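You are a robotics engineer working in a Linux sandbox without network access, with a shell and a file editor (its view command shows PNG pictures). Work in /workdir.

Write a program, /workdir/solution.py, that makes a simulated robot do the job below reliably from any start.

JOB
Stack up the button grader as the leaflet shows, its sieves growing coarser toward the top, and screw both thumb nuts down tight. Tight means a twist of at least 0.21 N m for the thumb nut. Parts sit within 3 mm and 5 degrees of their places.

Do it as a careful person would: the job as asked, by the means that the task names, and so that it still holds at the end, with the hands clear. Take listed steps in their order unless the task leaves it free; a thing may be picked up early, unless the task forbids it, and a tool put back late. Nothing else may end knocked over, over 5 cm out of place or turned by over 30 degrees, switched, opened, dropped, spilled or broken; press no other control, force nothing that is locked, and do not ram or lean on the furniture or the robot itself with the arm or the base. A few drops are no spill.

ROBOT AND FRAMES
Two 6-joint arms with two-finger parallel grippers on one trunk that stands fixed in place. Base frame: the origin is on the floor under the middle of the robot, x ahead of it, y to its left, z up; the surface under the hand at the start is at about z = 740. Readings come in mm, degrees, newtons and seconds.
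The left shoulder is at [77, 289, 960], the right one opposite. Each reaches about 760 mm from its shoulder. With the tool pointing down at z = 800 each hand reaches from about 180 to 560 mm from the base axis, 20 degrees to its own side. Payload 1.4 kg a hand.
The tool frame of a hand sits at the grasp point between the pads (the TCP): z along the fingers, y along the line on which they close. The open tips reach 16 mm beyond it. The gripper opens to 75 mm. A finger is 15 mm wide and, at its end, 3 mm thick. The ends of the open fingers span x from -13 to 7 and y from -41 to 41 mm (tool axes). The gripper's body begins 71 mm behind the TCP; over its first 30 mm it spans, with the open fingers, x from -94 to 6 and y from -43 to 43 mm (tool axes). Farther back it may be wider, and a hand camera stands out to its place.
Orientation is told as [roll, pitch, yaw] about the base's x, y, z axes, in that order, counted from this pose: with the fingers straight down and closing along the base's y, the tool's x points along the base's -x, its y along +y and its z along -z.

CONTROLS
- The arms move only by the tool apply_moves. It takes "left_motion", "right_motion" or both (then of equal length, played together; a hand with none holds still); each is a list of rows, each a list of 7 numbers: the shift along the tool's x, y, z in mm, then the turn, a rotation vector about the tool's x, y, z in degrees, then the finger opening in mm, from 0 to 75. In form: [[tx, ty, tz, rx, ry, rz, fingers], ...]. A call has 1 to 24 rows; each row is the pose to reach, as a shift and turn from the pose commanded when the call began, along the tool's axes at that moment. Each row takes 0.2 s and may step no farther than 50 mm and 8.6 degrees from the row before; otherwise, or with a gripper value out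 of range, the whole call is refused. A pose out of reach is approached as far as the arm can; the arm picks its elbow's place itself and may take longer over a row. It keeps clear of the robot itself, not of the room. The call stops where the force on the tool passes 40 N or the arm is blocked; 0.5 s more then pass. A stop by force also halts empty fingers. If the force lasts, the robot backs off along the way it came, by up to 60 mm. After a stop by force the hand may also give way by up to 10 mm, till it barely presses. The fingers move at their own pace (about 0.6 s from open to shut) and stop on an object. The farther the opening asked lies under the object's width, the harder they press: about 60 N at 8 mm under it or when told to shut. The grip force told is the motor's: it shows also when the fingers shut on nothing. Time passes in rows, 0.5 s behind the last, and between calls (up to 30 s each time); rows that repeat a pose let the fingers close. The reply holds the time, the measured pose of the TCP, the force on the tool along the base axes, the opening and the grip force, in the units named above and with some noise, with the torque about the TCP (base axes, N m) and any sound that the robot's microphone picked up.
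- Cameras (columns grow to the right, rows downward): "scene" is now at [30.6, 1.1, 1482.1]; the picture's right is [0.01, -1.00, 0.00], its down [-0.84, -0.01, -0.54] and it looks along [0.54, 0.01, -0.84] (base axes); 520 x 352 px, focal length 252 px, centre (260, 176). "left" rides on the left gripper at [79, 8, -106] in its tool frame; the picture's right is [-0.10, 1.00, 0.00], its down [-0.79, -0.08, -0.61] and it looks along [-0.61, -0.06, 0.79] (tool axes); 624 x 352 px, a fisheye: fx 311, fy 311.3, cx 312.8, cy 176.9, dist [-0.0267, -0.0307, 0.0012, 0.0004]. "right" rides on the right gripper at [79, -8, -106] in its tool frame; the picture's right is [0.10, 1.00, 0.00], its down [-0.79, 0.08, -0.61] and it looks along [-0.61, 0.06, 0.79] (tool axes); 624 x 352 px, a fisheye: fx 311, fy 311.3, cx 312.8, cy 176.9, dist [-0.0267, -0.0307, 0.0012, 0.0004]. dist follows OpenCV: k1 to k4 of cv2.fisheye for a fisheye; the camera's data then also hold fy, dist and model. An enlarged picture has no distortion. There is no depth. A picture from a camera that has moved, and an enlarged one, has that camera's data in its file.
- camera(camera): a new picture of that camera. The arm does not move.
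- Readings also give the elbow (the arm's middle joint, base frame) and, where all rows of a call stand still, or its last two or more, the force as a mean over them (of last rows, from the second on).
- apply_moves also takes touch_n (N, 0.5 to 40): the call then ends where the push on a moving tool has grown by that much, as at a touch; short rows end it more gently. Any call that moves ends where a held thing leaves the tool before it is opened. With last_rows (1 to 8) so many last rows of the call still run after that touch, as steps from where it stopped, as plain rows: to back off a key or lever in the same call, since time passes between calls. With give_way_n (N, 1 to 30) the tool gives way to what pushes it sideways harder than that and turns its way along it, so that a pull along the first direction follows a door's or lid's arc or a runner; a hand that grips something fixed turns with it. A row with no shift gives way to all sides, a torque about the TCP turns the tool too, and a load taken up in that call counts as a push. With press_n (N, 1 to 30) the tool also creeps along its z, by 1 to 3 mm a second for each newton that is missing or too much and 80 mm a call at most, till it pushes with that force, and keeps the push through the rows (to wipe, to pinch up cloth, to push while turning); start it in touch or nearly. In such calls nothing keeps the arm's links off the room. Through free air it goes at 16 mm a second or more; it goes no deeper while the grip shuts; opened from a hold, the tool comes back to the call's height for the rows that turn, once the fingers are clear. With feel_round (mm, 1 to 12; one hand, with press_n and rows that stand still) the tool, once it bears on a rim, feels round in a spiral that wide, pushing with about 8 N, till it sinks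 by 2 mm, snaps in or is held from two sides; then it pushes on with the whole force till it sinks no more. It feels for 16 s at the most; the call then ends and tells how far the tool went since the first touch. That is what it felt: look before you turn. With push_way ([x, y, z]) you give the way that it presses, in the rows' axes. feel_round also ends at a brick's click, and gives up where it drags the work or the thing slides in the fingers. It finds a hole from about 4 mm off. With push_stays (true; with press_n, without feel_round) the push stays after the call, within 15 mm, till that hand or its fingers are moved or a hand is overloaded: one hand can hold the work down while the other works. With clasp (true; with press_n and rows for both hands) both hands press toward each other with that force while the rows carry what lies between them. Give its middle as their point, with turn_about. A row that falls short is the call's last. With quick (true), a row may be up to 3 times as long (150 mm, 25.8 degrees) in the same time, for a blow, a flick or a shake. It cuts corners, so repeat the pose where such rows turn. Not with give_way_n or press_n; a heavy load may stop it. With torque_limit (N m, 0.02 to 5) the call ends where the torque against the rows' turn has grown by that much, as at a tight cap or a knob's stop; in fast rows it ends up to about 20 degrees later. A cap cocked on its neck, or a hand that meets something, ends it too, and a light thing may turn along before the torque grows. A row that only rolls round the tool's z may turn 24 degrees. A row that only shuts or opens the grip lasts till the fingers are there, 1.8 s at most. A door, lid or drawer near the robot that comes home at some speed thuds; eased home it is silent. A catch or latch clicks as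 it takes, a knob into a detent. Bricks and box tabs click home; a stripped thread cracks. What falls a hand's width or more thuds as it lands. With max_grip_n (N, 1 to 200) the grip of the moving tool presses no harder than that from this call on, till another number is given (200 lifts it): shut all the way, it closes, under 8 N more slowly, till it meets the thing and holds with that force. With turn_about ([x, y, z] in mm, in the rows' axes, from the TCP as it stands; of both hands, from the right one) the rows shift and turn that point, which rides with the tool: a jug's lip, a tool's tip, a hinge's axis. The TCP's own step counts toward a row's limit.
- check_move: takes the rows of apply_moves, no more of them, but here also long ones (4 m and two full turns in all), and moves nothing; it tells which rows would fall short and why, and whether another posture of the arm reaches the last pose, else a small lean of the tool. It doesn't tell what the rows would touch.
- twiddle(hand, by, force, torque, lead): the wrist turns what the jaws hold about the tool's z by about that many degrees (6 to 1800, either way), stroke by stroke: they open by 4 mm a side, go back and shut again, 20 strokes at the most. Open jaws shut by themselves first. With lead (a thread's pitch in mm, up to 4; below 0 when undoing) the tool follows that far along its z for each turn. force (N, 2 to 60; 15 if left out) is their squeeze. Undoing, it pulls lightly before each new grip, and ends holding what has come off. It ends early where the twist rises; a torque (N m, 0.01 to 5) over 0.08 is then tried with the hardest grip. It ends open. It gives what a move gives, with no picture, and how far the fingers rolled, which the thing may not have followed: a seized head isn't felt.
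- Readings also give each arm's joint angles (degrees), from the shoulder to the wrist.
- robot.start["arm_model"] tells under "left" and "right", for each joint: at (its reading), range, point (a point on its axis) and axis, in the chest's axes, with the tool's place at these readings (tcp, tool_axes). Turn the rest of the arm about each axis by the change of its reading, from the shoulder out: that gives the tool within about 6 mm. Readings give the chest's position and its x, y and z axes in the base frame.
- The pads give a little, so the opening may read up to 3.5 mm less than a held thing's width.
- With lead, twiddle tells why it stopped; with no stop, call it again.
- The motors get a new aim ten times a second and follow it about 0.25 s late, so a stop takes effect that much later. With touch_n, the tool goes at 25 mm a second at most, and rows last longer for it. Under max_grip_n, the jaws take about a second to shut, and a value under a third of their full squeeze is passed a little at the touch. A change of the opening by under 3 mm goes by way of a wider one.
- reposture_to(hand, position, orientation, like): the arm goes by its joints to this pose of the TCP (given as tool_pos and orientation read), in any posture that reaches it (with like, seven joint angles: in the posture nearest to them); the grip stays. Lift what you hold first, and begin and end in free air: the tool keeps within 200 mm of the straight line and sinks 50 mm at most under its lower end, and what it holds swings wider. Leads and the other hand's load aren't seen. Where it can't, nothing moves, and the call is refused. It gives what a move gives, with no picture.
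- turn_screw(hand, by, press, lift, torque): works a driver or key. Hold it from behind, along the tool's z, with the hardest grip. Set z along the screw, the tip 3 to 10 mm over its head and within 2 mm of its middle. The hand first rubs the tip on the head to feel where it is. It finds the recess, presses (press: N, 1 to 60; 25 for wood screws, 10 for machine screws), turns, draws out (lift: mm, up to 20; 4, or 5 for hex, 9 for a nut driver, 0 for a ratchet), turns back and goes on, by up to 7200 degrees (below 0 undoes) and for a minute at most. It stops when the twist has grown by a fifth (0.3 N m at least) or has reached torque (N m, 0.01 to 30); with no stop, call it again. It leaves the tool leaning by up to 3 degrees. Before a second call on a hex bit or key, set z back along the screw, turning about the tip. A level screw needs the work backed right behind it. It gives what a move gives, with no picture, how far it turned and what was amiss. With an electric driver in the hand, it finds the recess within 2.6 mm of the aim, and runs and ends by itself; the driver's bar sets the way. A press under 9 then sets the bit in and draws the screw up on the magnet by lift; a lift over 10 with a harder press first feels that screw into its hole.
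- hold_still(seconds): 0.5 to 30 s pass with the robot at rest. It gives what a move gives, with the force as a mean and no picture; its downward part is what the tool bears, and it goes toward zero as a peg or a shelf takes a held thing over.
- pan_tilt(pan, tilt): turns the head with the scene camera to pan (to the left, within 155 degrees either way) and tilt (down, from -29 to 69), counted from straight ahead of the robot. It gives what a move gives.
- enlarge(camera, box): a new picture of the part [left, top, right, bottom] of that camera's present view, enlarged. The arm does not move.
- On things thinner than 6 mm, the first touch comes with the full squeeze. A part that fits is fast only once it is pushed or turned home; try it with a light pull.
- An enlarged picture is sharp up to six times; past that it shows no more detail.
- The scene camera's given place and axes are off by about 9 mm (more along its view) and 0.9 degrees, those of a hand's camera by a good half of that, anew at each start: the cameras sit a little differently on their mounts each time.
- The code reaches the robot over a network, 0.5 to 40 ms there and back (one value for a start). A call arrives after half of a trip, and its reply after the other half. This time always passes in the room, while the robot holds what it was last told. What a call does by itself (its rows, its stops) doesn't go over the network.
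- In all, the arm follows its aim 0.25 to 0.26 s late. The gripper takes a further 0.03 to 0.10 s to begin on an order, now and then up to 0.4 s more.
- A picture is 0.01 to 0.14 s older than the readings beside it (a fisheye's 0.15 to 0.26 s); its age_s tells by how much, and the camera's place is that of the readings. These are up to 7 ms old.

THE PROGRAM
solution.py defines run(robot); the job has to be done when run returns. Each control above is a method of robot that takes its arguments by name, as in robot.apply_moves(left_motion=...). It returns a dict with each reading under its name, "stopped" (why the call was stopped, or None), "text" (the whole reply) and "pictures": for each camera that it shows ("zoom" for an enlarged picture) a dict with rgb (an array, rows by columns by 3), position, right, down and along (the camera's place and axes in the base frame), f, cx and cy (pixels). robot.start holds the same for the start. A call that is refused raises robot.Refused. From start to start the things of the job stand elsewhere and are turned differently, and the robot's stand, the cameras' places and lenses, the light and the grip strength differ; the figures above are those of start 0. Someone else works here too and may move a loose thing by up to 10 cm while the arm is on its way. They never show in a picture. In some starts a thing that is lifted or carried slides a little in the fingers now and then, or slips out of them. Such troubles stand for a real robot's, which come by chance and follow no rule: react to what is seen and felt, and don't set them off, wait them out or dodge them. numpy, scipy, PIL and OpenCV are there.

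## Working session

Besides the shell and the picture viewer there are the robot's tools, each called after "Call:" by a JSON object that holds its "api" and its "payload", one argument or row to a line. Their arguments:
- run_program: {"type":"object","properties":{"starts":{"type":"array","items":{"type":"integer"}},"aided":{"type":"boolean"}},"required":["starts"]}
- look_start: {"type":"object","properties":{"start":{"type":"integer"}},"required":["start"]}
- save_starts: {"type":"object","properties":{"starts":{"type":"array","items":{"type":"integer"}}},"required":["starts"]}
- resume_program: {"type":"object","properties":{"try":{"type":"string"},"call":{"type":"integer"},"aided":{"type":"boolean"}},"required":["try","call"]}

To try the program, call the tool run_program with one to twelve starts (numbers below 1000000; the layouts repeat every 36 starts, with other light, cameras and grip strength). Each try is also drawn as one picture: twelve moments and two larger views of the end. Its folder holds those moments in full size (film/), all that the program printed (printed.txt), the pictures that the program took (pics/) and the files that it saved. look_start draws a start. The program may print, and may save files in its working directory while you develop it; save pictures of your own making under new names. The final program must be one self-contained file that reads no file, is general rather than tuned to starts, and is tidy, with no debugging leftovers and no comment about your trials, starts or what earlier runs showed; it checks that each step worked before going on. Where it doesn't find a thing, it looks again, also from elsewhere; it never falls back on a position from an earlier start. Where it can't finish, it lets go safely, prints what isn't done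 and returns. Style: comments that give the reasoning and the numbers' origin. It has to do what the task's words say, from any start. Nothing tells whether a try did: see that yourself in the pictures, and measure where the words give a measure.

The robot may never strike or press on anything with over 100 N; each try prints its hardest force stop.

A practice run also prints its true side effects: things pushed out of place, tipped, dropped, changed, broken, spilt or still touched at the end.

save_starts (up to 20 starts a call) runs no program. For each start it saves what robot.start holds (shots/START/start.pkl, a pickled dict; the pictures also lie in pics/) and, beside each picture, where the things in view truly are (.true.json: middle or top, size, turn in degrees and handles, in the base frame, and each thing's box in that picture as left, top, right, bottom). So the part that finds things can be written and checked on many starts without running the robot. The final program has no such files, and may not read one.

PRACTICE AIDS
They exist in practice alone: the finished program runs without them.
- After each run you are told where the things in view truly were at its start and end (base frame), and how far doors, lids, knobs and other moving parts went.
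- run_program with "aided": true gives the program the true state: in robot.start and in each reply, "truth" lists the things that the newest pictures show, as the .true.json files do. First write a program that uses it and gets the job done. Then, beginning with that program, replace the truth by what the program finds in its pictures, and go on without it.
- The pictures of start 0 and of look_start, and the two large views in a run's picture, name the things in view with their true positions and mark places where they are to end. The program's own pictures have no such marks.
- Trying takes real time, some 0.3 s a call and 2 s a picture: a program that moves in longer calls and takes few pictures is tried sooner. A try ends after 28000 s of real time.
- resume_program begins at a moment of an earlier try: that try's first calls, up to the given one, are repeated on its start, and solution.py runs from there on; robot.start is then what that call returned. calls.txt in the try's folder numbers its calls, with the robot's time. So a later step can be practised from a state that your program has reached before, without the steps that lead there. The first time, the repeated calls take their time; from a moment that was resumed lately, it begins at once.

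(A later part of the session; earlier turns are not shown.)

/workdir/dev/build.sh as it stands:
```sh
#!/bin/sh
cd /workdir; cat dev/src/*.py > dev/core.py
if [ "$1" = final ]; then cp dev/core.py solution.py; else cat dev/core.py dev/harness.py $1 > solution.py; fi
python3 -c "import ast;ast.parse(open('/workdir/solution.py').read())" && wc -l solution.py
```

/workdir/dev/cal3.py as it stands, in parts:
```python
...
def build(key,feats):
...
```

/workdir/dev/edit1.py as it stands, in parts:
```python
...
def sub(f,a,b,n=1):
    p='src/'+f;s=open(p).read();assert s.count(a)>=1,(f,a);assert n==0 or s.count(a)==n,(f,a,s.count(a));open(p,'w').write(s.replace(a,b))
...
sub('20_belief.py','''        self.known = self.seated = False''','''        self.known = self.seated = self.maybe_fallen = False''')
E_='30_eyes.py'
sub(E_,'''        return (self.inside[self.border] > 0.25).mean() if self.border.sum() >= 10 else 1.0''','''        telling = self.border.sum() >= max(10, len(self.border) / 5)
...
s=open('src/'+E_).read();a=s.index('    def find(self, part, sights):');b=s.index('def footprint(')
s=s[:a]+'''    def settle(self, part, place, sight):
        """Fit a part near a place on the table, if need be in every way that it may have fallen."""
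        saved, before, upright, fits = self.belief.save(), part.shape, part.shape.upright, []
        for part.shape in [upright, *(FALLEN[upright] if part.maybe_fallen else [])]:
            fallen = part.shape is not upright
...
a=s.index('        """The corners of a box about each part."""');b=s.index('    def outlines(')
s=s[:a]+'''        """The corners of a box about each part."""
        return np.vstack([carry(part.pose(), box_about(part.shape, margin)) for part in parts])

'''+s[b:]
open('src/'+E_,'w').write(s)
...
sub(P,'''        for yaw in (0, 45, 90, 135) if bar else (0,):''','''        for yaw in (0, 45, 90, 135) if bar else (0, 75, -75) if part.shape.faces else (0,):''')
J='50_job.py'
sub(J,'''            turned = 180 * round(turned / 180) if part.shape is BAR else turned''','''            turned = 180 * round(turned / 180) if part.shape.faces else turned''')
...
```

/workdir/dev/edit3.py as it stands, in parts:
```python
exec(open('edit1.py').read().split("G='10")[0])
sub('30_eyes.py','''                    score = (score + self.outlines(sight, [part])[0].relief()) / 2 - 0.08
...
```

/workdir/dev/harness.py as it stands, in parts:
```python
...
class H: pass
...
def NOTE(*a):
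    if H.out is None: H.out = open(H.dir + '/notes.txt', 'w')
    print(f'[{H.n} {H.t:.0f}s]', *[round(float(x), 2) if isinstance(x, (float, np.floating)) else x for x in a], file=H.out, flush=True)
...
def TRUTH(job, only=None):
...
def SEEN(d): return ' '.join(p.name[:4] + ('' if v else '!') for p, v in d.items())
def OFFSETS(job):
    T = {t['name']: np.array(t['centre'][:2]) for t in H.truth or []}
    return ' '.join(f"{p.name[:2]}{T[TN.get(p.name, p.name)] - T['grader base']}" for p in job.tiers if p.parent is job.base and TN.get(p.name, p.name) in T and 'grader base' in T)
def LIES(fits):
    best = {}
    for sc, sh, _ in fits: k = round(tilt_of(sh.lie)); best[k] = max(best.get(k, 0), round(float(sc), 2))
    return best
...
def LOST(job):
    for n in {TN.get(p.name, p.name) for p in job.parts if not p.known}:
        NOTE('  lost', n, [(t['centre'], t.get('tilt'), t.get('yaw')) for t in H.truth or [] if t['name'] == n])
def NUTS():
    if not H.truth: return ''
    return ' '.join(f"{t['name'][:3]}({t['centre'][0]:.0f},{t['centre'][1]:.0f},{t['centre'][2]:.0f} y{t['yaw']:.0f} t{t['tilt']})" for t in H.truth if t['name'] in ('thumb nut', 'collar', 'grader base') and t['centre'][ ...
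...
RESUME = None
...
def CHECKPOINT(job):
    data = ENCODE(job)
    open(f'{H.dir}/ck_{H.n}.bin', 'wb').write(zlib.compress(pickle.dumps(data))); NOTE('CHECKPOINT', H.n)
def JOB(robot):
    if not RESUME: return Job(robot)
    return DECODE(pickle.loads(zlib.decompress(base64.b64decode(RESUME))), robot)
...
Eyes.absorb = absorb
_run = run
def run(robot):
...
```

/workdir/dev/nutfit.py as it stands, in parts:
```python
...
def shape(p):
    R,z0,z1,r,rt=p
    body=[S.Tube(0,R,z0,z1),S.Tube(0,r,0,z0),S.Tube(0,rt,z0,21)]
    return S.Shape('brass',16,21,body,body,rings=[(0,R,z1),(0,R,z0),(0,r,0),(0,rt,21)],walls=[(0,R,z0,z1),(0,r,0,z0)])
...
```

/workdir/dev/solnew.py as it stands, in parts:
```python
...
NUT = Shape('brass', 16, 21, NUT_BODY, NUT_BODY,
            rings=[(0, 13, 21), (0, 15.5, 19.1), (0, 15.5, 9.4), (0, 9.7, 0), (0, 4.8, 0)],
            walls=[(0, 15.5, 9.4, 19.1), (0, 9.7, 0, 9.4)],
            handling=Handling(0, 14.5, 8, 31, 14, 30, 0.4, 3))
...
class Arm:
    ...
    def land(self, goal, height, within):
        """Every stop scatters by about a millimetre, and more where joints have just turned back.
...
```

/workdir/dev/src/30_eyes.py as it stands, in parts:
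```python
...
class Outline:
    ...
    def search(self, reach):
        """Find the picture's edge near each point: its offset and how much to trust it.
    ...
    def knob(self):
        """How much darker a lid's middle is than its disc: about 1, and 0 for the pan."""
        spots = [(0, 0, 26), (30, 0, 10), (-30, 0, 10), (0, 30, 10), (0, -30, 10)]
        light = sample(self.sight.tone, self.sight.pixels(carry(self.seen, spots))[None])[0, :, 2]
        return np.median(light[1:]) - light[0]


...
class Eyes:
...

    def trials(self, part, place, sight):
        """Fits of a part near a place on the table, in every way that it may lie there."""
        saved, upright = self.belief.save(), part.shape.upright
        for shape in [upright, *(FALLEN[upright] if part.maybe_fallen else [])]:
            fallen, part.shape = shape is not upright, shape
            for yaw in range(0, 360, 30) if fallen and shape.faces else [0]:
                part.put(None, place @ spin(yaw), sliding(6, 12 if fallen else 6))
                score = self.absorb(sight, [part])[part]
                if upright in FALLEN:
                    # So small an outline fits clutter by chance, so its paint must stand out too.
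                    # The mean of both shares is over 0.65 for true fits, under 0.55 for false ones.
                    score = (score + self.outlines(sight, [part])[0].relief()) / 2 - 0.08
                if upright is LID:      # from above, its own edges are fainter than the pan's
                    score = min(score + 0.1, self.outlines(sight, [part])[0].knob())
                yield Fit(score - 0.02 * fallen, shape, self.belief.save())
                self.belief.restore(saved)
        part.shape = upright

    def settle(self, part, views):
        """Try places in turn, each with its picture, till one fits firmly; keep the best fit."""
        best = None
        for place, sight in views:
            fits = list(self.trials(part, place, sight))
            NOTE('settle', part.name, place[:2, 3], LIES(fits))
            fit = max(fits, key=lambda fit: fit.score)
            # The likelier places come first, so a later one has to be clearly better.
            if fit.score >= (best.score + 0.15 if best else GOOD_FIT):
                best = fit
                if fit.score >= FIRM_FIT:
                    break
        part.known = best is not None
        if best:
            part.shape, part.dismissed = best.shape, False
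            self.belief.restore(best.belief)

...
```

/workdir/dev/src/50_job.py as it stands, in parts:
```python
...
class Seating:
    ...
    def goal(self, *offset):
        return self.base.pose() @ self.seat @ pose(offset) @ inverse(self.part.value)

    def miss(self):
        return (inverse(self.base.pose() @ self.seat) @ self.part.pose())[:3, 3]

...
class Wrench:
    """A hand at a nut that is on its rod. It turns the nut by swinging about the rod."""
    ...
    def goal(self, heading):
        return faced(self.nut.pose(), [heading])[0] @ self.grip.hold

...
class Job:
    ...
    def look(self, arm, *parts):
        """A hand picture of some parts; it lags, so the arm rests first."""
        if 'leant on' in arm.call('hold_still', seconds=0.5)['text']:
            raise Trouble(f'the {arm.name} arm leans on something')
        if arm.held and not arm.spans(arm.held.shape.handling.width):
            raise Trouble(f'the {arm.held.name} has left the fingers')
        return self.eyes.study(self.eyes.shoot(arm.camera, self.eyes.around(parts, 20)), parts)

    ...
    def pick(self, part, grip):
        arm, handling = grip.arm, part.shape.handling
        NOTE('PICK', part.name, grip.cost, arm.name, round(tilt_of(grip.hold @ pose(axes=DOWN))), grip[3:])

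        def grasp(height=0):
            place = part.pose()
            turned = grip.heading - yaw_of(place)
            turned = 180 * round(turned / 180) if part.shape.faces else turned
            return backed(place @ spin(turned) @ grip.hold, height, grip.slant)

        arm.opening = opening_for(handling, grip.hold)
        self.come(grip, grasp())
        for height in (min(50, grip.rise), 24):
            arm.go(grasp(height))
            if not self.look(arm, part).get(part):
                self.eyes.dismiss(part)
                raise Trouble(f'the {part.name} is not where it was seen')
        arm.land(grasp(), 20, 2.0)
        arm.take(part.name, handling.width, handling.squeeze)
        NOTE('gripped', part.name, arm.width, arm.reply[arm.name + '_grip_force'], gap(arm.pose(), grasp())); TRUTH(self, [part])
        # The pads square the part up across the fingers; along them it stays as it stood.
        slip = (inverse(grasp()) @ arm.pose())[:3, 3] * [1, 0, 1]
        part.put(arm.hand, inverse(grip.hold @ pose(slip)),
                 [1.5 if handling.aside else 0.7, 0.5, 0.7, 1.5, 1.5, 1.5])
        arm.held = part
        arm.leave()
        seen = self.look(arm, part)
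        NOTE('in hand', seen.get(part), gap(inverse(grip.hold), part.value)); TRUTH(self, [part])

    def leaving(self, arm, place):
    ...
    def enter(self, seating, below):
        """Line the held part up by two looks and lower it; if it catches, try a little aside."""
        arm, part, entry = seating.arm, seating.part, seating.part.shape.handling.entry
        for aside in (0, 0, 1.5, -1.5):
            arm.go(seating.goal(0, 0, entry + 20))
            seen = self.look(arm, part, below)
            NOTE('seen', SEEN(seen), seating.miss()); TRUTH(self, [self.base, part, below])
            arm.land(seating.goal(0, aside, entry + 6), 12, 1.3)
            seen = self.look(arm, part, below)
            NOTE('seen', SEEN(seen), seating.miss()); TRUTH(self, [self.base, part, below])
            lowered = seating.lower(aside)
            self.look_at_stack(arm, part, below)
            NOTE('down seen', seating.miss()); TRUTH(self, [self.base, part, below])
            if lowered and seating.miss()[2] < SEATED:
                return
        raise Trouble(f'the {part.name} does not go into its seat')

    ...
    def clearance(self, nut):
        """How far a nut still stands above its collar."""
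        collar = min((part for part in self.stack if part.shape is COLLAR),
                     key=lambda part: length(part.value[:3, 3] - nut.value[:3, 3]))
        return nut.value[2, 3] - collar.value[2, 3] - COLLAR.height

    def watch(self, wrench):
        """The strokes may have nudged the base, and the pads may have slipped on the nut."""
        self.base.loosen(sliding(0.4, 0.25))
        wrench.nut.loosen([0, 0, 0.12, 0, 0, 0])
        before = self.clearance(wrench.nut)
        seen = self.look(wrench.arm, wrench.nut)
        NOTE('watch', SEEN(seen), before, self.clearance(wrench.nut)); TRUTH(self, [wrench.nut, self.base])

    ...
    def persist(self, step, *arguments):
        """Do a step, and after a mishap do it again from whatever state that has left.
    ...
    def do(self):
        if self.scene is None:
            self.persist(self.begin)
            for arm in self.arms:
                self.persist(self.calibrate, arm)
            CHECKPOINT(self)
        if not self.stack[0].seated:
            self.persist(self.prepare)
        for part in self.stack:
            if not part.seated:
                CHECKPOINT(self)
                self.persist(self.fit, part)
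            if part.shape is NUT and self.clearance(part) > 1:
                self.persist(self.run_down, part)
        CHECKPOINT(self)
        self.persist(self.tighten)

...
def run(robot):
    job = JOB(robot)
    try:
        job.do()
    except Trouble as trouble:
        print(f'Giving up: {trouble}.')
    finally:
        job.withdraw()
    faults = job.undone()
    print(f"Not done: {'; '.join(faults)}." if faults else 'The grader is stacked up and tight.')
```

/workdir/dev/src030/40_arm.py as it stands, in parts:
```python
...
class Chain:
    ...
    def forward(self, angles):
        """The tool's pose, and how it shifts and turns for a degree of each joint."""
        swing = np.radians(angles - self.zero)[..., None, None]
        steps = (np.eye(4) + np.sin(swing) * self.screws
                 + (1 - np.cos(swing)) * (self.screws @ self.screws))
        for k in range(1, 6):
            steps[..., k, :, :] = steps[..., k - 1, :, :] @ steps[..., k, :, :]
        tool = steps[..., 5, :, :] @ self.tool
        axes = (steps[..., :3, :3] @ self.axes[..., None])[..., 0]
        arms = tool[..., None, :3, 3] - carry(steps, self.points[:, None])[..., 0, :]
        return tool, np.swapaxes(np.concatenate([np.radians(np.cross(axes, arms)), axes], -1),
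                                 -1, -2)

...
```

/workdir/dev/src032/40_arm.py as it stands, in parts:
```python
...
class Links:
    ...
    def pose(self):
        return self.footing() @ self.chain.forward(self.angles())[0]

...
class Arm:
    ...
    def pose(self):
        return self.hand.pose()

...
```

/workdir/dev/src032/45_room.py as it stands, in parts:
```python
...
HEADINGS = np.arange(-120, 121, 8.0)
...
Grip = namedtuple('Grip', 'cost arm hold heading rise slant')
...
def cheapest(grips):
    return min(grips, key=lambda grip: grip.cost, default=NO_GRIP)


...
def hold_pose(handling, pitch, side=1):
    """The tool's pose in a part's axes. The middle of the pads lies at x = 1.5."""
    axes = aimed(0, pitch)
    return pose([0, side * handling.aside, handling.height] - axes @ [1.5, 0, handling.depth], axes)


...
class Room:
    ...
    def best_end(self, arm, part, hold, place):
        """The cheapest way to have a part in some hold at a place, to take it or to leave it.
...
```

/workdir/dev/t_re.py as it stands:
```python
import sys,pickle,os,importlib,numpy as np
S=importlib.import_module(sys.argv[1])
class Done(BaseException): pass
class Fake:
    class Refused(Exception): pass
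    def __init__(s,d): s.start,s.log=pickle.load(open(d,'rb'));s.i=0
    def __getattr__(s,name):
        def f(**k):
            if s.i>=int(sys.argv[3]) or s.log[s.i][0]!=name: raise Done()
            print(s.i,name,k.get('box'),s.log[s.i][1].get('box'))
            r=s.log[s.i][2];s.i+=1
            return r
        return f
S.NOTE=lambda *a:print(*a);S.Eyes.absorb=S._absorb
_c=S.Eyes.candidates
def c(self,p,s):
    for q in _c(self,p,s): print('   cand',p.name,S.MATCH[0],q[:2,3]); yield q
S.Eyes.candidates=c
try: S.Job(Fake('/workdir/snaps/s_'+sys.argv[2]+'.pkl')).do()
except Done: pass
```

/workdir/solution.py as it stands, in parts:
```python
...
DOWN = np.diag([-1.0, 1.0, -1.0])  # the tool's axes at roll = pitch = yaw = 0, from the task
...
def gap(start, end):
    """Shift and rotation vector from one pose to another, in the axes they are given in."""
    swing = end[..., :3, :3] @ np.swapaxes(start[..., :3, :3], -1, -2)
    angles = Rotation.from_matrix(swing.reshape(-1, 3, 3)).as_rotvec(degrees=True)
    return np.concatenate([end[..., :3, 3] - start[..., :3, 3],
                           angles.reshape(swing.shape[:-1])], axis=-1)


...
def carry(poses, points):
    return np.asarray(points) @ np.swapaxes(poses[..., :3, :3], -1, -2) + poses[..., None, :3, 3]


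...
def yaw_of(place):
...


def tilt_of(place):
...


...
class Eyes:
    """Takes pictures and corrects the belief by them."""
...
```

```bash
cd /workdir/dev; cp -r src src033dev; cp harness.py harness_old.py; python3 - <<'E'
import re,glob
for f in sorted(glob.glob('src/*.py')):
    out=[]
    for l in open(f):
        if re.match(r'\s*(NOTE|TRUTH|CHECKPOINT)\(',l): continue
        out.append(l)
    open(f,'w').write(''.join(out))
E
cat > edit4.py <<'E'
exec(open('edit1.py').read().split("G='10")[0])
J='50_job.py'
sub(J,'''        seen = self.look(arm, part)

    def leaving''','''        self.look(arm, part)

    def leaving''')
sub(J,'''            seen = self.look(arm, part, below)
            arm.land(seating.goal(0, aside, entry + 6), 12, 1.3)
            seen = self.look(arm, part, below)
''','''            self.look(arm, part, below)
            arm.land(seating.goal(0, aside, entry + 6), 12, 1.3)
            self.look(arm, part, below)
''')
sub(J,'''        before = self.clearance(wrench.nut)
        seen = self.look(wrench.arm, wrench.nut)
''','''        self.look(wrench.arm, wrench.nut)
''')
sub(J,'''        if self.scene is None:
            self.persist(self.begin)
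            for arm in self.arms:
                self.persist(self.calibrate, arm)
        if not self.stack[0].seated:
            self.persist(self.prepare)
        for part in self.stack:
            if not part.seated:
                self.persist(self.fit, part)
            if part.shape is NUT and self.clearance(part) > 1:
                self.persist(self.run_down, part)
''','''        self.persist(self.begin)
        for arm in self.arms:
            self.persist(self.calibrate, arm)
        self.persist(self.prepare)
        for part in self.stack:
            self.persist(self.fit, part)
            if part.shape is NUT:
                self.persist(self.run_down, part)
''')
sub(J,'job = JOB(robot)','job = Job(robot)')
E_='30_eyes.py'
sub(E_,'''            fits = list(self.trials(part, place, sight))
            fit = max(fits, key=lambda fit: fit.score)
''','''            fit = max(self.fits_near(part, place, sight), key=lambda fit: fit.score)
''')
sub(E_,'def trials(','def fits_near(')
E
python3 edit4.py; grep -nE "NOTE|TRUTH|CHECKPOINT|NUTS\(|LOST|SEEN|LIES|OWN\(|OFFSETS|JOB" src/*.py; awk 'length>100{print FILENAME": "FNR": "length": "$0}' src/*.py; cat v.sh resume.sh
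```

```text
src/40_arm.py: 40: 101:         return (steps[..., 5, :, :] @ self.tool, (steps[..., :3, :3] @ self.axes[..., None])[..., 0],
src/45_room.py: 31: 101:     plate = [(x, y, -86, 17) for x in (-78, -55, -32, -9) for y in (-27, 0, 27)] + [(-88, 0, -77, 8)]
src/45_room.py: 223: 102:                     best, ends = Grip(cost, arm, hold, HEADINGS[middle], 30, 0), HEADINGS[[low, high]]
src/47_plan.py: 126: 101:         """The best spot that `reach` has a grip for: grip, spot, and the cost of seating from it."""
src/50_job.py: 85: 101:         self.parts, self.tiers, self.nuts = [self.base, *self.stack], self.stack[:6], self.stack[-2:]
src/50_job.py: 266: 102:         grip = cheapest(self.room.best_end(arm, part, hold_pose(part.shape.handling, 41), part.pose())
#!/bin/sh
# usage: v.sh run from to  (notes between two call numbers)
awk -v a=$2 -v b=$3 '{n=substr($1,2)+0; if (n>=a && n<=b) print}' /workdir/runs/$1/notes.txt | grep -v "${4:-  fit p}" | grep -v "joints allow" | sed 's/np.float64//g' | cut -c1-${5:-170}
#!/bin/sh
# usage: resume.sh runs/X/ck_N.bin [extra]
cd /workdir; dev/build.sh $2; echo "RESUME = '$(base64 -w0 $1)'" >> solution.py
```

```bash
cd /workdir/dev; cat > edit5.py <<'E'
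exec(open('edit1.py').read().split("G='10")[0])
sub('40_arm.py','''        return (steps[..., 5, :, :] @ self.tool, (steps[..., :3, :3] @ self.axes[..., None])[..., 0],
                carry(steps, self.points[:, None])[..., 0, :])
''','''        axes = (steps[..., :3, :3] @ self.axes[..., None])[..., 0]
        return steps[..., 5, :, :] @ self.tool, axes, carry(steps, self.points[:, None])[..., 0, :]
''')
sub('45_room.py','''    plate = [(x, y, -86, 17) for x in (-78, -55, -32, -9) for y in (-27, 0, 27)] + [(-88, 0, -77, 8)]
    wrist = [(-44, 0, -125, 36), (-44, 0, -168, 45)]
''','''    plate = [(x, y, -86, 17) for x in (-78, -55, -32, -9) for y in (-27, 0, 27)]
    wrist = [(-88, 0, -77, 8), (-44, 0, -125, 36), (-44, 0, -168, 45)]
''')
sub('45_room.py','''                    best, ends = Grip(cost, arm, hold, HEADINGS[middle], 30, 0), HEADINGS[[low, high]]
''','''                    best = Grip(cost, arm, hold, HEADINGS[middle], 30, 0)
                    ends = HEADINGS[[low, high]]
''')
sub('47_plan.py','''        """The best spot that `reach` has a grip for: grip, spot, and the cost of seating from it."""''','''        """The best spot that `reach` has a grip for: grip, spot and cost of seating from there."""''')
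sub('50_job.py','''        self.parts, self.tiers, self.nuts = [self.base, *self.stack], self.stack[:6], self.stack[-2:]
''','''        self.parts = [self.base, *self.stack]
        self.tiers, self.nuts = self.stack[:6], self.stack[-2:]
''')
sub('50_job.py','''        grip = cheapest(self.room.best_end(arm, part, hold_pose(part.shape.handling, 41), part.pose())
                        for arm in self.arms)
''','''        hold = hold_pose(part.shape.handling, 41)
        grip = cheapest(self.room.best_end(arm, part, hold, part.pose()) for arm in self.arms)
''')
h=open('harness_old.py').read()
i=h.index('_run = run')
wr='''
def WRAP(cls, name, before=None, after=None):
    f = getattr(cls, name)
    def g(self, *a, **k):
        if before: before(self, *a, **k)
        r = f(self, *a, **k)
        if after: after(self, r, *a, **k)
        return r
    setattr(cls, name, g)
def GRIP(g): return (round(float(g.cost), 2), g.arm.name, round(tilt_of(g.hold @ pose(axes=DOWN))), float(g.heading), round(float(g.rise)), g.slant) if g.arm else None
_print = print
def print(*a, **k):
    _print(*a, **k)
    if not k and str(a[0]).startswith('Mishap'): NOTE('TROUBLE', *a); CHECKPOINT(H.job)
_fits_near = Eyes.fits_near
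def fits_near(self, part, place, sight):
    fits = list(_fits_near(self, part, place, sight)); NOTE('settle', part.name, place[:2, 3], LIES(fits)); return fits
Eyes.fits_near = fits_near
_stroke = Wrench.stroke
def stroke(self, *a):
    for m in _stroke(self, *a): NOTE('  turn', self.heading, m, NUTS()); yield m
Wrench.stroke = stroke
WRAP(Arm, 'land', after=lambda s, r, goal, *a: NOTE('    landed', gap(s.pose(), goal)))
WRAP(Arm, 'take', after=lambda s, r, n, *a: NOTE('gripped', n, s.width, s.reply[s.name + '_grip_force']))
WRAP(Seating, 'ease', after=lambda s, r, aside, up: NOTE('down', up, r, s.miss(), s.arm.reply[s.arm.name + '_wrist_force']))
WRAP(Planner, 'hardship', after=lambda s, r, site: NOTE('hardship', site[:2, 3], r))
WRAP(Planner, 'relay', after=lambda s, r, p, *a: NOTE('relay', p.name, GRIP(r[0]), r[2], r[0].arm and (r[1][:2, 3], yaw_of(r[1]))))
WRAP(Room, 'best_sweep', after=lambda s, r, p: sys._getframe(2).f_code.co_name == 'reach' and NOTE('SWEEP', GRIP(r[0]), r[1]))
WRAP(Job, 'search', after=lambda s, r, *a: (NOTE('search: missing', [p.name for p in s.parts if not p.known]), TRUTH(s), LOST(s)))
WRAP(Job, 'calibrate', after=lambda s, r, *a: TRUTH(s))
WRAP(Job, 'look', after=lambda s, r, arm, *ps: (NOTE('look', sys._getframe(2).f_code.co_name, SEEN(r), getattr(H, 'seating', None) and arm.held is H.seating.part and H.seating.miss()), TRUTH(s, [s.base, *ps])))
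WRAP(Seating, '__init__', after=lambda s, r, *a: setattr(H, 'seating', s))
WRAP(Job, 'pick', before=lambda s, p, g: NOTE('PICK', p.name, GRIP(g)))
WRAP(Job, 'release', before=lambda s, arm, *a: NOTE('release', arm.held.name))
WRAP(Job, 'set_in', after=lambda s, r, *a: NOTE('SEATED', H.seating.part.name, H.seating.miss(), OFFSETS(s)))
WRAP(Job, 'drag', before=lambda s, *a: NOTE('DRAG', *a))
WRAP(Job, 'watch', after=lambda s, r, w: NOTE('watch', s.clearance(w.nut)))
WRAP(Job, 'wring', after=lambda s, r, w, *a: NOTE('TWIST', w.nut in s.tight, np.median(s.idle[s.nuts.index(w.nut)] or [0]), s.clearance(w.nut)))
_init, _persist = Job.__init__, Job.persist
def init(self, robot):
    H.job = self
    if not RESUME: return _init(self, robot)
    job = JOB(robot); vars(self).update(vars(job))
def persist(self, step, *a):
    n = step.__name__
    if RESUME and (n in ('begin', 'calibrate') or (n == 'prepare' and self.stack[0].seated) or (n == 'fit' and a[0].seated) or (n == 'run_down' and self.clearance(a[0]) <= 1)): return
    if n in ('prepare', 'fit', 'tighten'): CHECKPOINT(self)
    return _persist(self, step, *a)
Job.__init__, Job.persist = init, persist
'''
open('harness.py','w').write(h[:i]+wr+h[i:])
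E
python3 edit5.py; sed -i 's/f.ilename//' build.sh; ./mk.sh; cd ..; dev/build.sh; python3 -c "
import solution as S; print('ok')"
```

```text
2453 solution.py
ok
```

```bash
cd /workdir/dev; export OMP_NUM_THREADS=1 OPENBLAS_NUM_THREADS=1; python3 t_re.py solnew 032_start117 30 2>&1 | grep -v "^[0-9]" | cut -c1-140 | head -40; cat > /tmp/m.py <<'E'
import glob,re,cv2,numpy as np,os
rows={}
for f in sorted(glob.glob('/workdir/runs/0[23]*/notes.txt')):
    d=os.path.dirname(f);k=int(d.split('start')[1])%36
    if d.split('/')[-1]<'027' or '029' in d: continue
    t=open(f).read();ims=[]
    for n in ('pink','teal','oran','purp'):
        m=re.search(r'fit p(\d+\.1) scene f=\d+ '+n+'=0\.[6-9]',t)
        if m and os.path.exists(f'{d}/fit/{m[1]}.jpg'): ims.append(cv2.resize(cv2.imread(f'{d}/fit/{m[1]}.jpg')[66:286,150:370],(150,150)))
    if len(ims)==4: rows[k]=np.hstack(ims)
print(sorted(rows));r=[rows[k] for k in sorted(rows)]
while len(r)%3: r.append(0*r[0])
cv2.imwrite('/workdir/pics/a.png',np.vstack([np.hstack(r[i:i+3]) for i in range(0,len(r),3)]))
E
python3 /tmp/m.py
```

```text
   cand lid 0.90888214 [496. 214.]
   cand lid 0.3257421 [ 328. -182.]
   cand lid 0.16747126 [422.   6.]
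   cand lid 0.16238931 [456. 118.]
   cand lid 0.15171526 [ 480. -166.]
settle lid [496. 214.] {0: 0.62}
settle lid [ 328. -182.] {0: 0}
settle lid [422.   6.] {0: 0}
settle lid [456. 118.] {0: 0.12}
settle lid [ 480. -166.] {0: 0.09}
   cand base 0.9234846 [612.  72.]
   cand base 0.23780774 [512.  72.]
   cand base 0.20707859 [650. -10.]
   cand base 0.18903002 [256.  80.]
   cand base 0.15411673 [604. 148.]
settle base [612.  72.] {0: 0}
settle base [512.  72.] {0: 0.34}
settle base [650. -10.] {0: 0}
settle base [256.  80.] {0: 0}
settle base [604. 148.] {0: 0.18}
   cand clamp bar 0.92582846 [448.  64.]
   cand clamp bar 0.50256 [ 774. -314.]
   cand clamp bar 0.44634482 [746. 132.]
   cand clamp bar 0.4371389 [798. 200.]
   cand clamp bar 0.43176246 [494. 152.]
   cand clamp bar 0.42343128 [468. 168.]
   cand clamp bar 0.39300692 [744. -24.]
settle clamp bar [448.  64.] {0: 0}
settle clamp bar [ 774. -314.] {0: 0}
settle clamp bar [746. 132.] {0: 0}
settle clamp bar [798. 200.] {0: 0}
settle clamp bar [494. 152.] {0: 0}
settle clamp bar [468. 168.] {0: 0}
settle clamp bar [744. -24.] {0: 0}
   cand catch pan 0.6581536 [ 308. -184.]
   cand catch pan 0.38482866 [ 766. -276.]
   cand catch pan 0.3023455 [760. 166.]
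   cand catch pan 0.2802638 [ 746. -164.]
   cand catch pan 0.27827913 [450.  88.]
   cand catch pan 0.2767453 [740.   0.]
[0, 1, 2, 3, 4, 5, 6, 7, 8, 9, 10, 11, 12, 13, 14, 15, 16, 17, 18, 19]/tmp/m.py:8: SyntaxWarning: invalid escape sequence '\.'
  m=re.search(r'fit p(\d+\.1) scene f=\d+ '+n+'=0\.[6-9]',t)
```

View /workdir/pics/a.png

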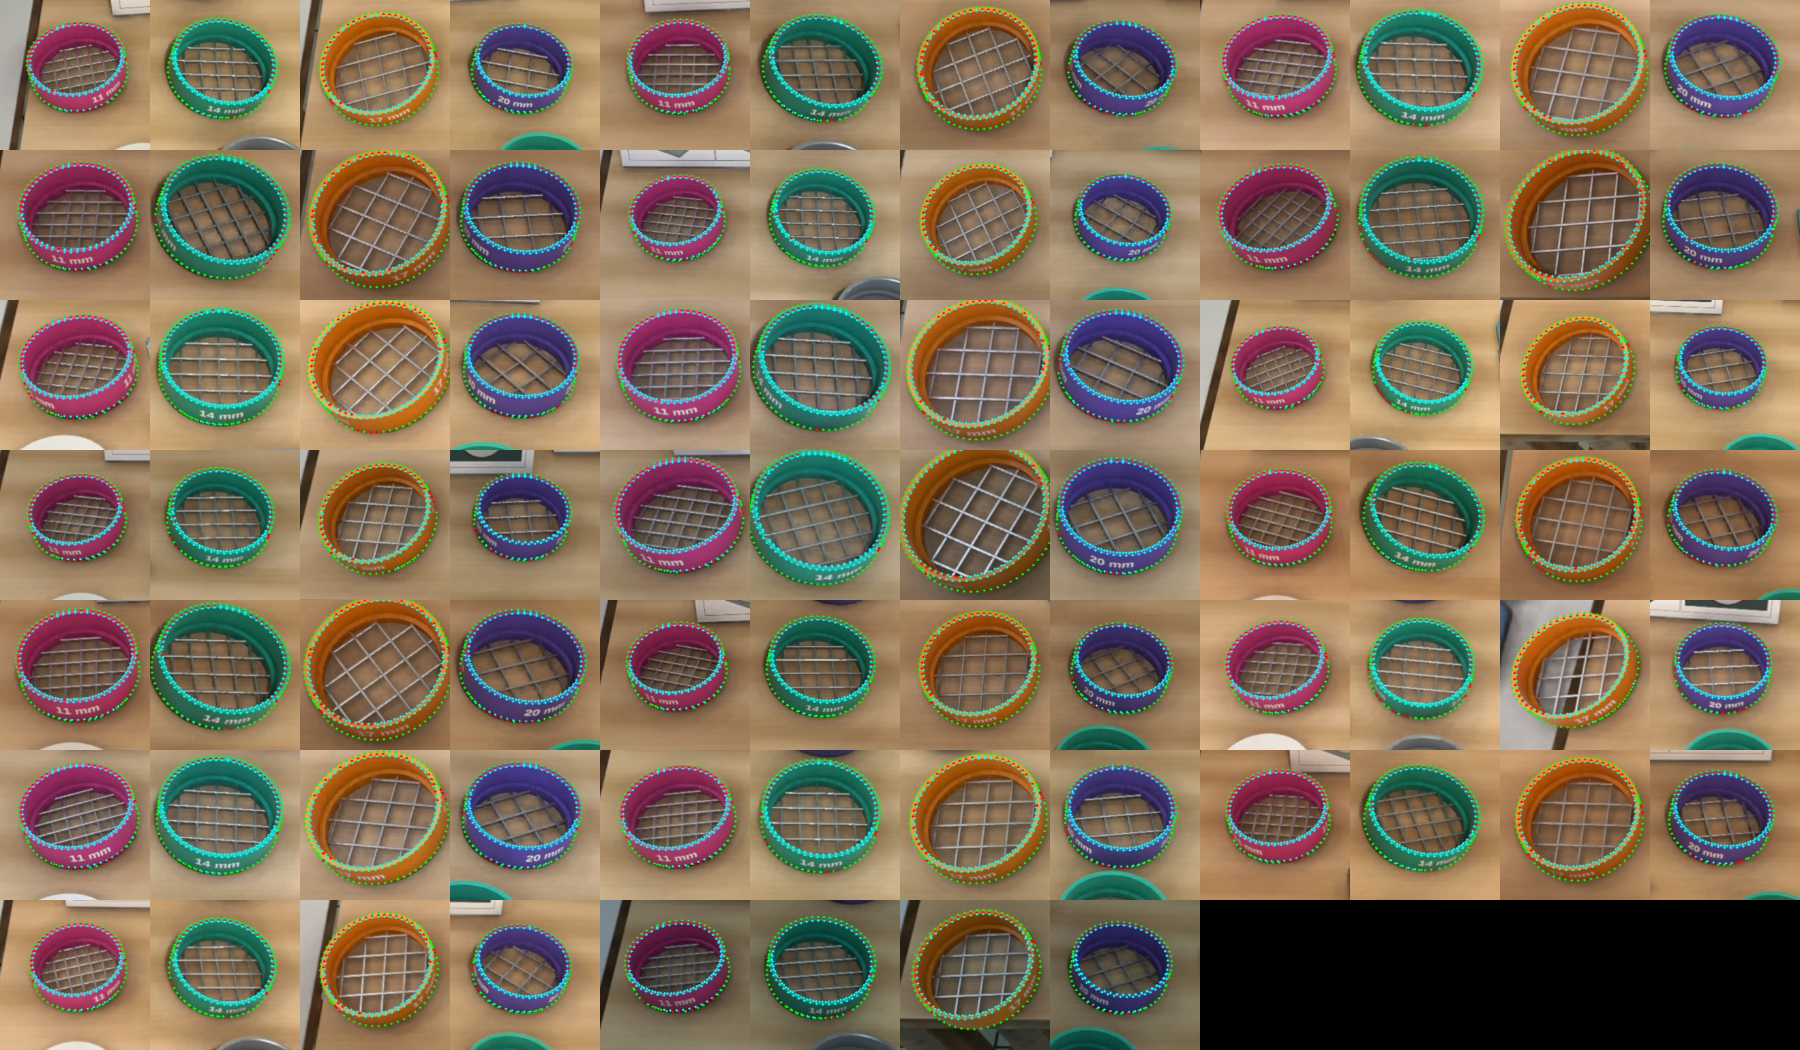

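```bash
cd /workdir; dev/build.sh; cp solution.py dev/sol033.py; cp -r dev/src dev/src033
```

```text
2453 solution.py
```

Call:
{"api": "run_program", "payload": {
  "starts": [117,144,147,149,151,153,155,156,158,160,161,163],
  "aided": true
}}

```text
start 117: the program ran to its end; ended at 1456 s after 959 calls; force stops 0; side effects: none; picture: runs/033_start117/film.png
truly, at the start (base frame, mm): grader base middle [637.0, 93.0, 828.0], turned -179.0 degrees; catch pan middle [322.0, -164.0, 755.0], turned 11.0 degrees; pink sieve middle [666.0, 254.0, 755.0], turned -98.0 degrees; teal sieve middle [510.0, -149.0, 755.0], turned -89.0 degrees; orange sieve middle [373.0, 276.0, 755.0], turned -94.0 degrees; purple sieve middle [683.0, -162.0, 755.0], turned 93.0 degrees; grader lid middle [520.0, 239.0, 757.0], turned -81.0 degrees; clamp bar middle [468.0, 81.0, 746.0], turned -109.0 degrees; collar middle [461.0, -66.0, 745.0], turned -17.0 degrees; collar middle [370.0, -31.0, 745.0], turned 75.0 degrees; thumb nut middle [346.0, 152.0, 750.0], turned 7.0 degrees; thumb nut middle [315.0, 41.0, 750.0], turned -123.0 degrees; teal box left front ear middle [404.0, -271.0, 741.0], turned to -0.0 degrees (shut 90.0, open 0.0); teal box left side middle [493.0, -271.0, 741.0], turned to 0.0 degrees (shut 90.0, open 0.0); teal box inner wall middle [355.0, -400.0, 741.0], turned to -0.0 degrees (shut 90.0, open 0.0); teal box wall top middle [381.0, -400.0, 741.0], turned to -0.0 degrees (shut 90.0, open 0.0)
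truly, at the end (base frame, mm): grader base middle [609.0, 98.0, 828.0], turned -174.0 degrees; catch pan middle [609.0, 98.0, 770.0], turned 50.0 degrees; pink sieve middle [608.0, 99.0, 794.0], turned -116.0 degrees; teal sieve middle [608.0, 98.0, 818.0], turned -96.0 degrees; orange sieve middle [609.0, 98.0, 842.0], turned -151.0 degrees; purple sieve middle [610.0, 98.0, 866.0], turned 84.0 degrees; grader lid middle [609.0, 98.0, 892.0], turned -90.0 degrees; clamp bar middle [610.0, 98.0, 891.0], turned 6.0 degrees; collar middle [543.0, 90.0, 902.0], turned -9.0 degrees; collar middle [676.0, 105.0, 902.0], turned 102.0 degrees; thumb nut middle [543.0, 91.0, 917.0], turned 120.0 degrees; thumb nut middle [676.0, 106.0, 918.0], turned 154.0 degrees; teal box inner wall middle [355.0, -400.0, 741.0], turned to -0.0 degrees (shut 90.0, open 0.0); teal box wall top middle [381.0, -400.0, 741.0], turned to -0.0 degrees (shut 90.0, open 0.0); teal box right front ear middle [404.0, -529.0, 741.0], turned to -0.0 degrees (shut 90.0, open 0.0); teal box front wall middle [406.0, -400.0, 741.0], turned to -0.0 degrees (shut 90.0, open 0.0)
truly, parts that move: teal box left front ear turns from 90 (shut) to 0 (open) degrees: -0 at the start, -0 to -0 on the way, -0 at the end; teal box left side turns from 90 (shut) to 0 (open) degrees: 0 at the start, 0 to 0 on the way, 0 at the end; teal box inner wall turns from 90 (shut) to 0 (open) degrees: -0 at the start, -0 to -0 on the way, -0 at the end; teal box wall top turns from 90 (shut) to 0 (open) degrees: -0 at the start, -0 to -0 on the way, -0 at the end; teal box right front ear turns from 90 (shut) to 0 (open) degrees: -0 at the start, -0 to -0 on the way, -0 at the end; teal box front wall turns from 90 (shut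) to 0 (open) degrees: -0 at the start, -0 to -0 on the way, -0 at the end; teal box left back ear turns from 90 (shut) to 0 (open) degrees: 0 at the start, 0 to 0 on the way, 0 at the end; teal box left lid wing turns from 90 (shut) to 0 (open) degrees: 0 at the start, 0 to 0 on the way, 0 at the end
Mishap: the base is not where it was seen.
The grader is stacked up and tight.

start 144: the program ran to its end; ended at 1381 s after 861 calls; force stops 0; side effects: none; picture: runs/033_start144/film.png
truly, at the start (base frame, mm): grader base middle [540.0, -43.0, 828.0], turned -92.0 degrees; catch pan middle [386.0, -253.0, 755.0], turned -108.0 degrees; pink sieve middle [660.0, 201.0, 755.0], turned -167.0 degrees; teal sieve middle [519.0, -233.0, 755.0], turned -93.0 degrees; orange sieve middle [380.0, 188.0, 755.0], turned -74.0 degrees; purple sieve middle [663.0, -231.0, 755.0], turned -104.0 degrees; grader lid middle [517.0, 129.0, 757.0], turned -101.0 degrees; clamp bar middle [435.0, -36.0, 746.0], turned -92.0 degrees; collar middle [346.0, -19.0, 745.0], turned -69.0 degrees; collar middle [386.0, 47.0, 745.0], turned -117.0 degrees; thumb nut middle [330.0, 65.0, 750.0], turned -8.0 degrees; thumb nut middle [360.0, -97.0, 750.0], turned 29.0 degrees; blue t-shirt middle [449.0, 411.0, 762.0], its own corners (two of the hem, then the upper outer ends) [[422.0, 426.0, 741.0], [466.0, 378.0, 776.0], [463.0, 330.0, 773.0], [413.0, 511.0, 746.0]], the middle of its top edge [552.0, 348.0, 744.0], 25% lying open; teal box left front ear middle [404.0, -371.0, 741.0], turned to -0.0 degrees (shut 90.0, open 0.0); teal box left side middle [493.0, -371.0, 741.0], turned to 0.0 degrees (shut 90.0, open 0.0); teal box left back ear middle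 [579.0, -371.0, 741.0], turned to 0.0 degrees (shut 90.0, open 0.0)
truly, at the end (base frame, mm): grader base middle [541.0, -43.0, 828.0], turned -92.0 degrees; catch pan middle [541.0, -43.0, 770.0], turned -52.0 degrees; pink sieve middle [541.0, -43.0, 794.0], turned 146.0 degrees; teal sieve middle [541.0, -43.0, 818.0], turned -45.0 degrees; orange sieve middle [540.0, -43.0, 842.0], turned -95.0 degrees; purple sieve middle [540.0, -43.0, 866.0], turned -81.0 degrees; grader lid middle [541.0, -43.0, 892.0], turned -125.0 degrees; clamp bar middle [540.0, -43.0, 891.0], turned -92.0 degrees; collar middle [538.0, -110.0, 902.0], turned -85.0 degrees; collar middle [543.0, 24.0, 902.0], turned -123.0 degrees; thumb nut middle [543.0, 24.0, 918.0], turned -179.0 degrees; thumb nut middle [539.0, -110.0, 917.0], turned 128.0 degrees; teal box inner wall middle [355.0, -500.0, 741.0], turned to -0.0 degrees (shut 90.0, open 0.0); teal box wall top middle [381.0, -500.0, 741.0], turned to -0.0 degrees (shut 90.0, open 0.0); teal box front wall middle [407.0, -500.0, 741.0], turned to -0.0 degrees (shut 90.0, open 0.0); teal box left front ear middle [404.0, -371.0, 741.0], turned to -0.0 degrees (shut 90.0, open 0.0)
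truly, parts that move: teal box left front ear turns from 90 (shut) to 0 (open) degrees: -0 at the start, -0 to -0 on the way, -0 at the end; teal box left side turns from 90 (shut) to 0 (open) degrees: 0 at the start, 0 to 0 on the way, 0 at the end; teal box left back ear turns from 90 (shut) to 0 (open) degrees: 0 at the start, 0 to 0 on the way, 0 at the end; teal box inner wall turns from 90 (shut) to 0 (open) degrees: -0 at the start, -0 to -0 on the way, -0 at the end; teal box wall top turns from 90 (shut) to 0 (open) degrees: -0 at the start, -0 to -0 on the way, -0 at the end; teal box front wall turns from 90 (shut) to 0 (open) degrees: -0 at the start, -0 to -0 on the way, -0 at the end; teal box left lid wing turns from 90 (shut) to 0 (open) degrees: 0 at the start, 0 to 0 on the way, 0 at the end
Mishap: the pink sieve does not go into its seat.
The grader is stacked up and tight.

start 147: the program ran to its end; ended at 1371 s after 858 calls; force stops 0; side effects: none; picture: runs/033_start147/film.png
truly, at the start (base frame, mm): grader base middle [571.0, 11.0, 828.0], turned -16.0 degrees; catch pan middle [300.0, -247.0, 755.0], turned 33.0 degrees; pink sieve middle [614.0, 172.0, 755.0], turned -91.0 degrees; teal sieve middle [451.0, -236.0, 755.0], turned -163.0 degrees; orange sieve middle [329.0, 190.0, 755.0], turned 67.0 degrees; purple sieve middle [606.0, -148.0, 755.0], turned 94.0 degrees; grader lid middle [470.0, 173.0, 757.0], turned -86.0 degrees; clamp bar middle [380.0, -69.0, 746.0], turned -78.0 degrees; collar middle [281.0, -78.0, 745.0], turned -95.0 degrees; collar middle [507.0, -126.0, 745.0], turned -45.0 degrees; thumb nut middle [305.0, -3.0, 750.0], turned -132.0 degrees; thumb nut middle [351.0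, 70.0, 750.0], turned 168.0 degrees; teal box left front ear middle [354.0, -371.0, 741.0], turned to -0.0 degrees (shut 90.0, open 0.0); teal box left side middle [443.0, -371.0, 741.0], turned to 0.0 degrees (shut 90.0, open 0.0); teal box left back ear middle [529.0, -371.0, 741.0], turned to 0.0 degrees (shut 90.0, open 0.0); teal box front wall middle [357.0, -500.0, 741.0], turned to -0.0 degrees (shut 90.0, open 0.0)
truly, at the end (base frame, mm): grader base middle [570.0, 10.0, 828.0], turned -17.0 degrees; catch pan middle [570.0, 10.0, 770.0], turned 63.0 degrees; pink sieve middle [569.0, 10.0, 794.0], turned -133.0 degrees; teal sieve middle [570.0, 10.0, 818.0], turned -151.0 degrees; orange sieve middle [570.0, 10.0, 842.0], turned 37.0 degrees; purple sieve middle [571.0, 10.0, 866.0], turned 108.0 degrees; grader lid middle [570.0, 10.0, 892.0], turned -94.0 degrees; clamp bar middle [570.0, 9.0, 891.0], turned -17.0 degrees; collar middle [634.0, -9.0, 902.0], turned -56.0 degrees; collar middle [506.0, 29.0, 902.0], turned -32.0 degrees; thumb nut middle [635.0, -9.0, 918.0], turned 59.0 degrees; thumb nut middle [506.0, 29.0, 917.0], turned -66.0 degrees; teal box inner wall middle [305.0, -500.0, 741.0], turned to -0.0 degrees (shut 90.0, open 0.0); teal box wall top middle [331.0, -500.0, 741.0], turned to -0.0 degrees (shut 90.0, open 0.0); teal box front wall middle [357.0, -500.0, 741.0], turned to -0.0 degrees (shut 90.0, open 0.0); teal box left front ear middle [354.0, -371.0, 741.0], turned to -0.0 degrees (shut 90.0, open 0.0)
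truly, parts that move: teal box left front ear turns from 90 (shut) to 0 (open) degrees: -0 at the start, -0 to -0 on the way, -0 at the end; teal box left side turns from 90 (shut) to 0 (open) degrees: 0 at the start, 0 to 0 on the way, 0 at the end; teal box left back ear turns from 90 (shut) to 0 (open) degrees: 0 at the start, 0 to 0 on the way, 0 at the end; teal box front wall turns from 90 (shut) to 0 (open) degrees: -0 at the start, -0 to -0 on the way, -0 at the end; teal box inner wall turns from 90 (shut) to 0 (open) degrees: -0 at the start, -0 to -0 on the way, -0 at the end; teal box wall top turns from 90 (shut) to 0 (open) degrees: -0 at the start, -0 to -0 on the way, -0 at the end; teal box left lid wing turns from 90 (shut) to 0 (open) degrees: 0 at the start, 0 to 0 on the way, 0 at the end
The grader is stacked up and tight.

start 149: the program ran to its end; ended at 1170 s after 734 calls; force stops 0; side effects: none; picture: runs/033_start149/film.png
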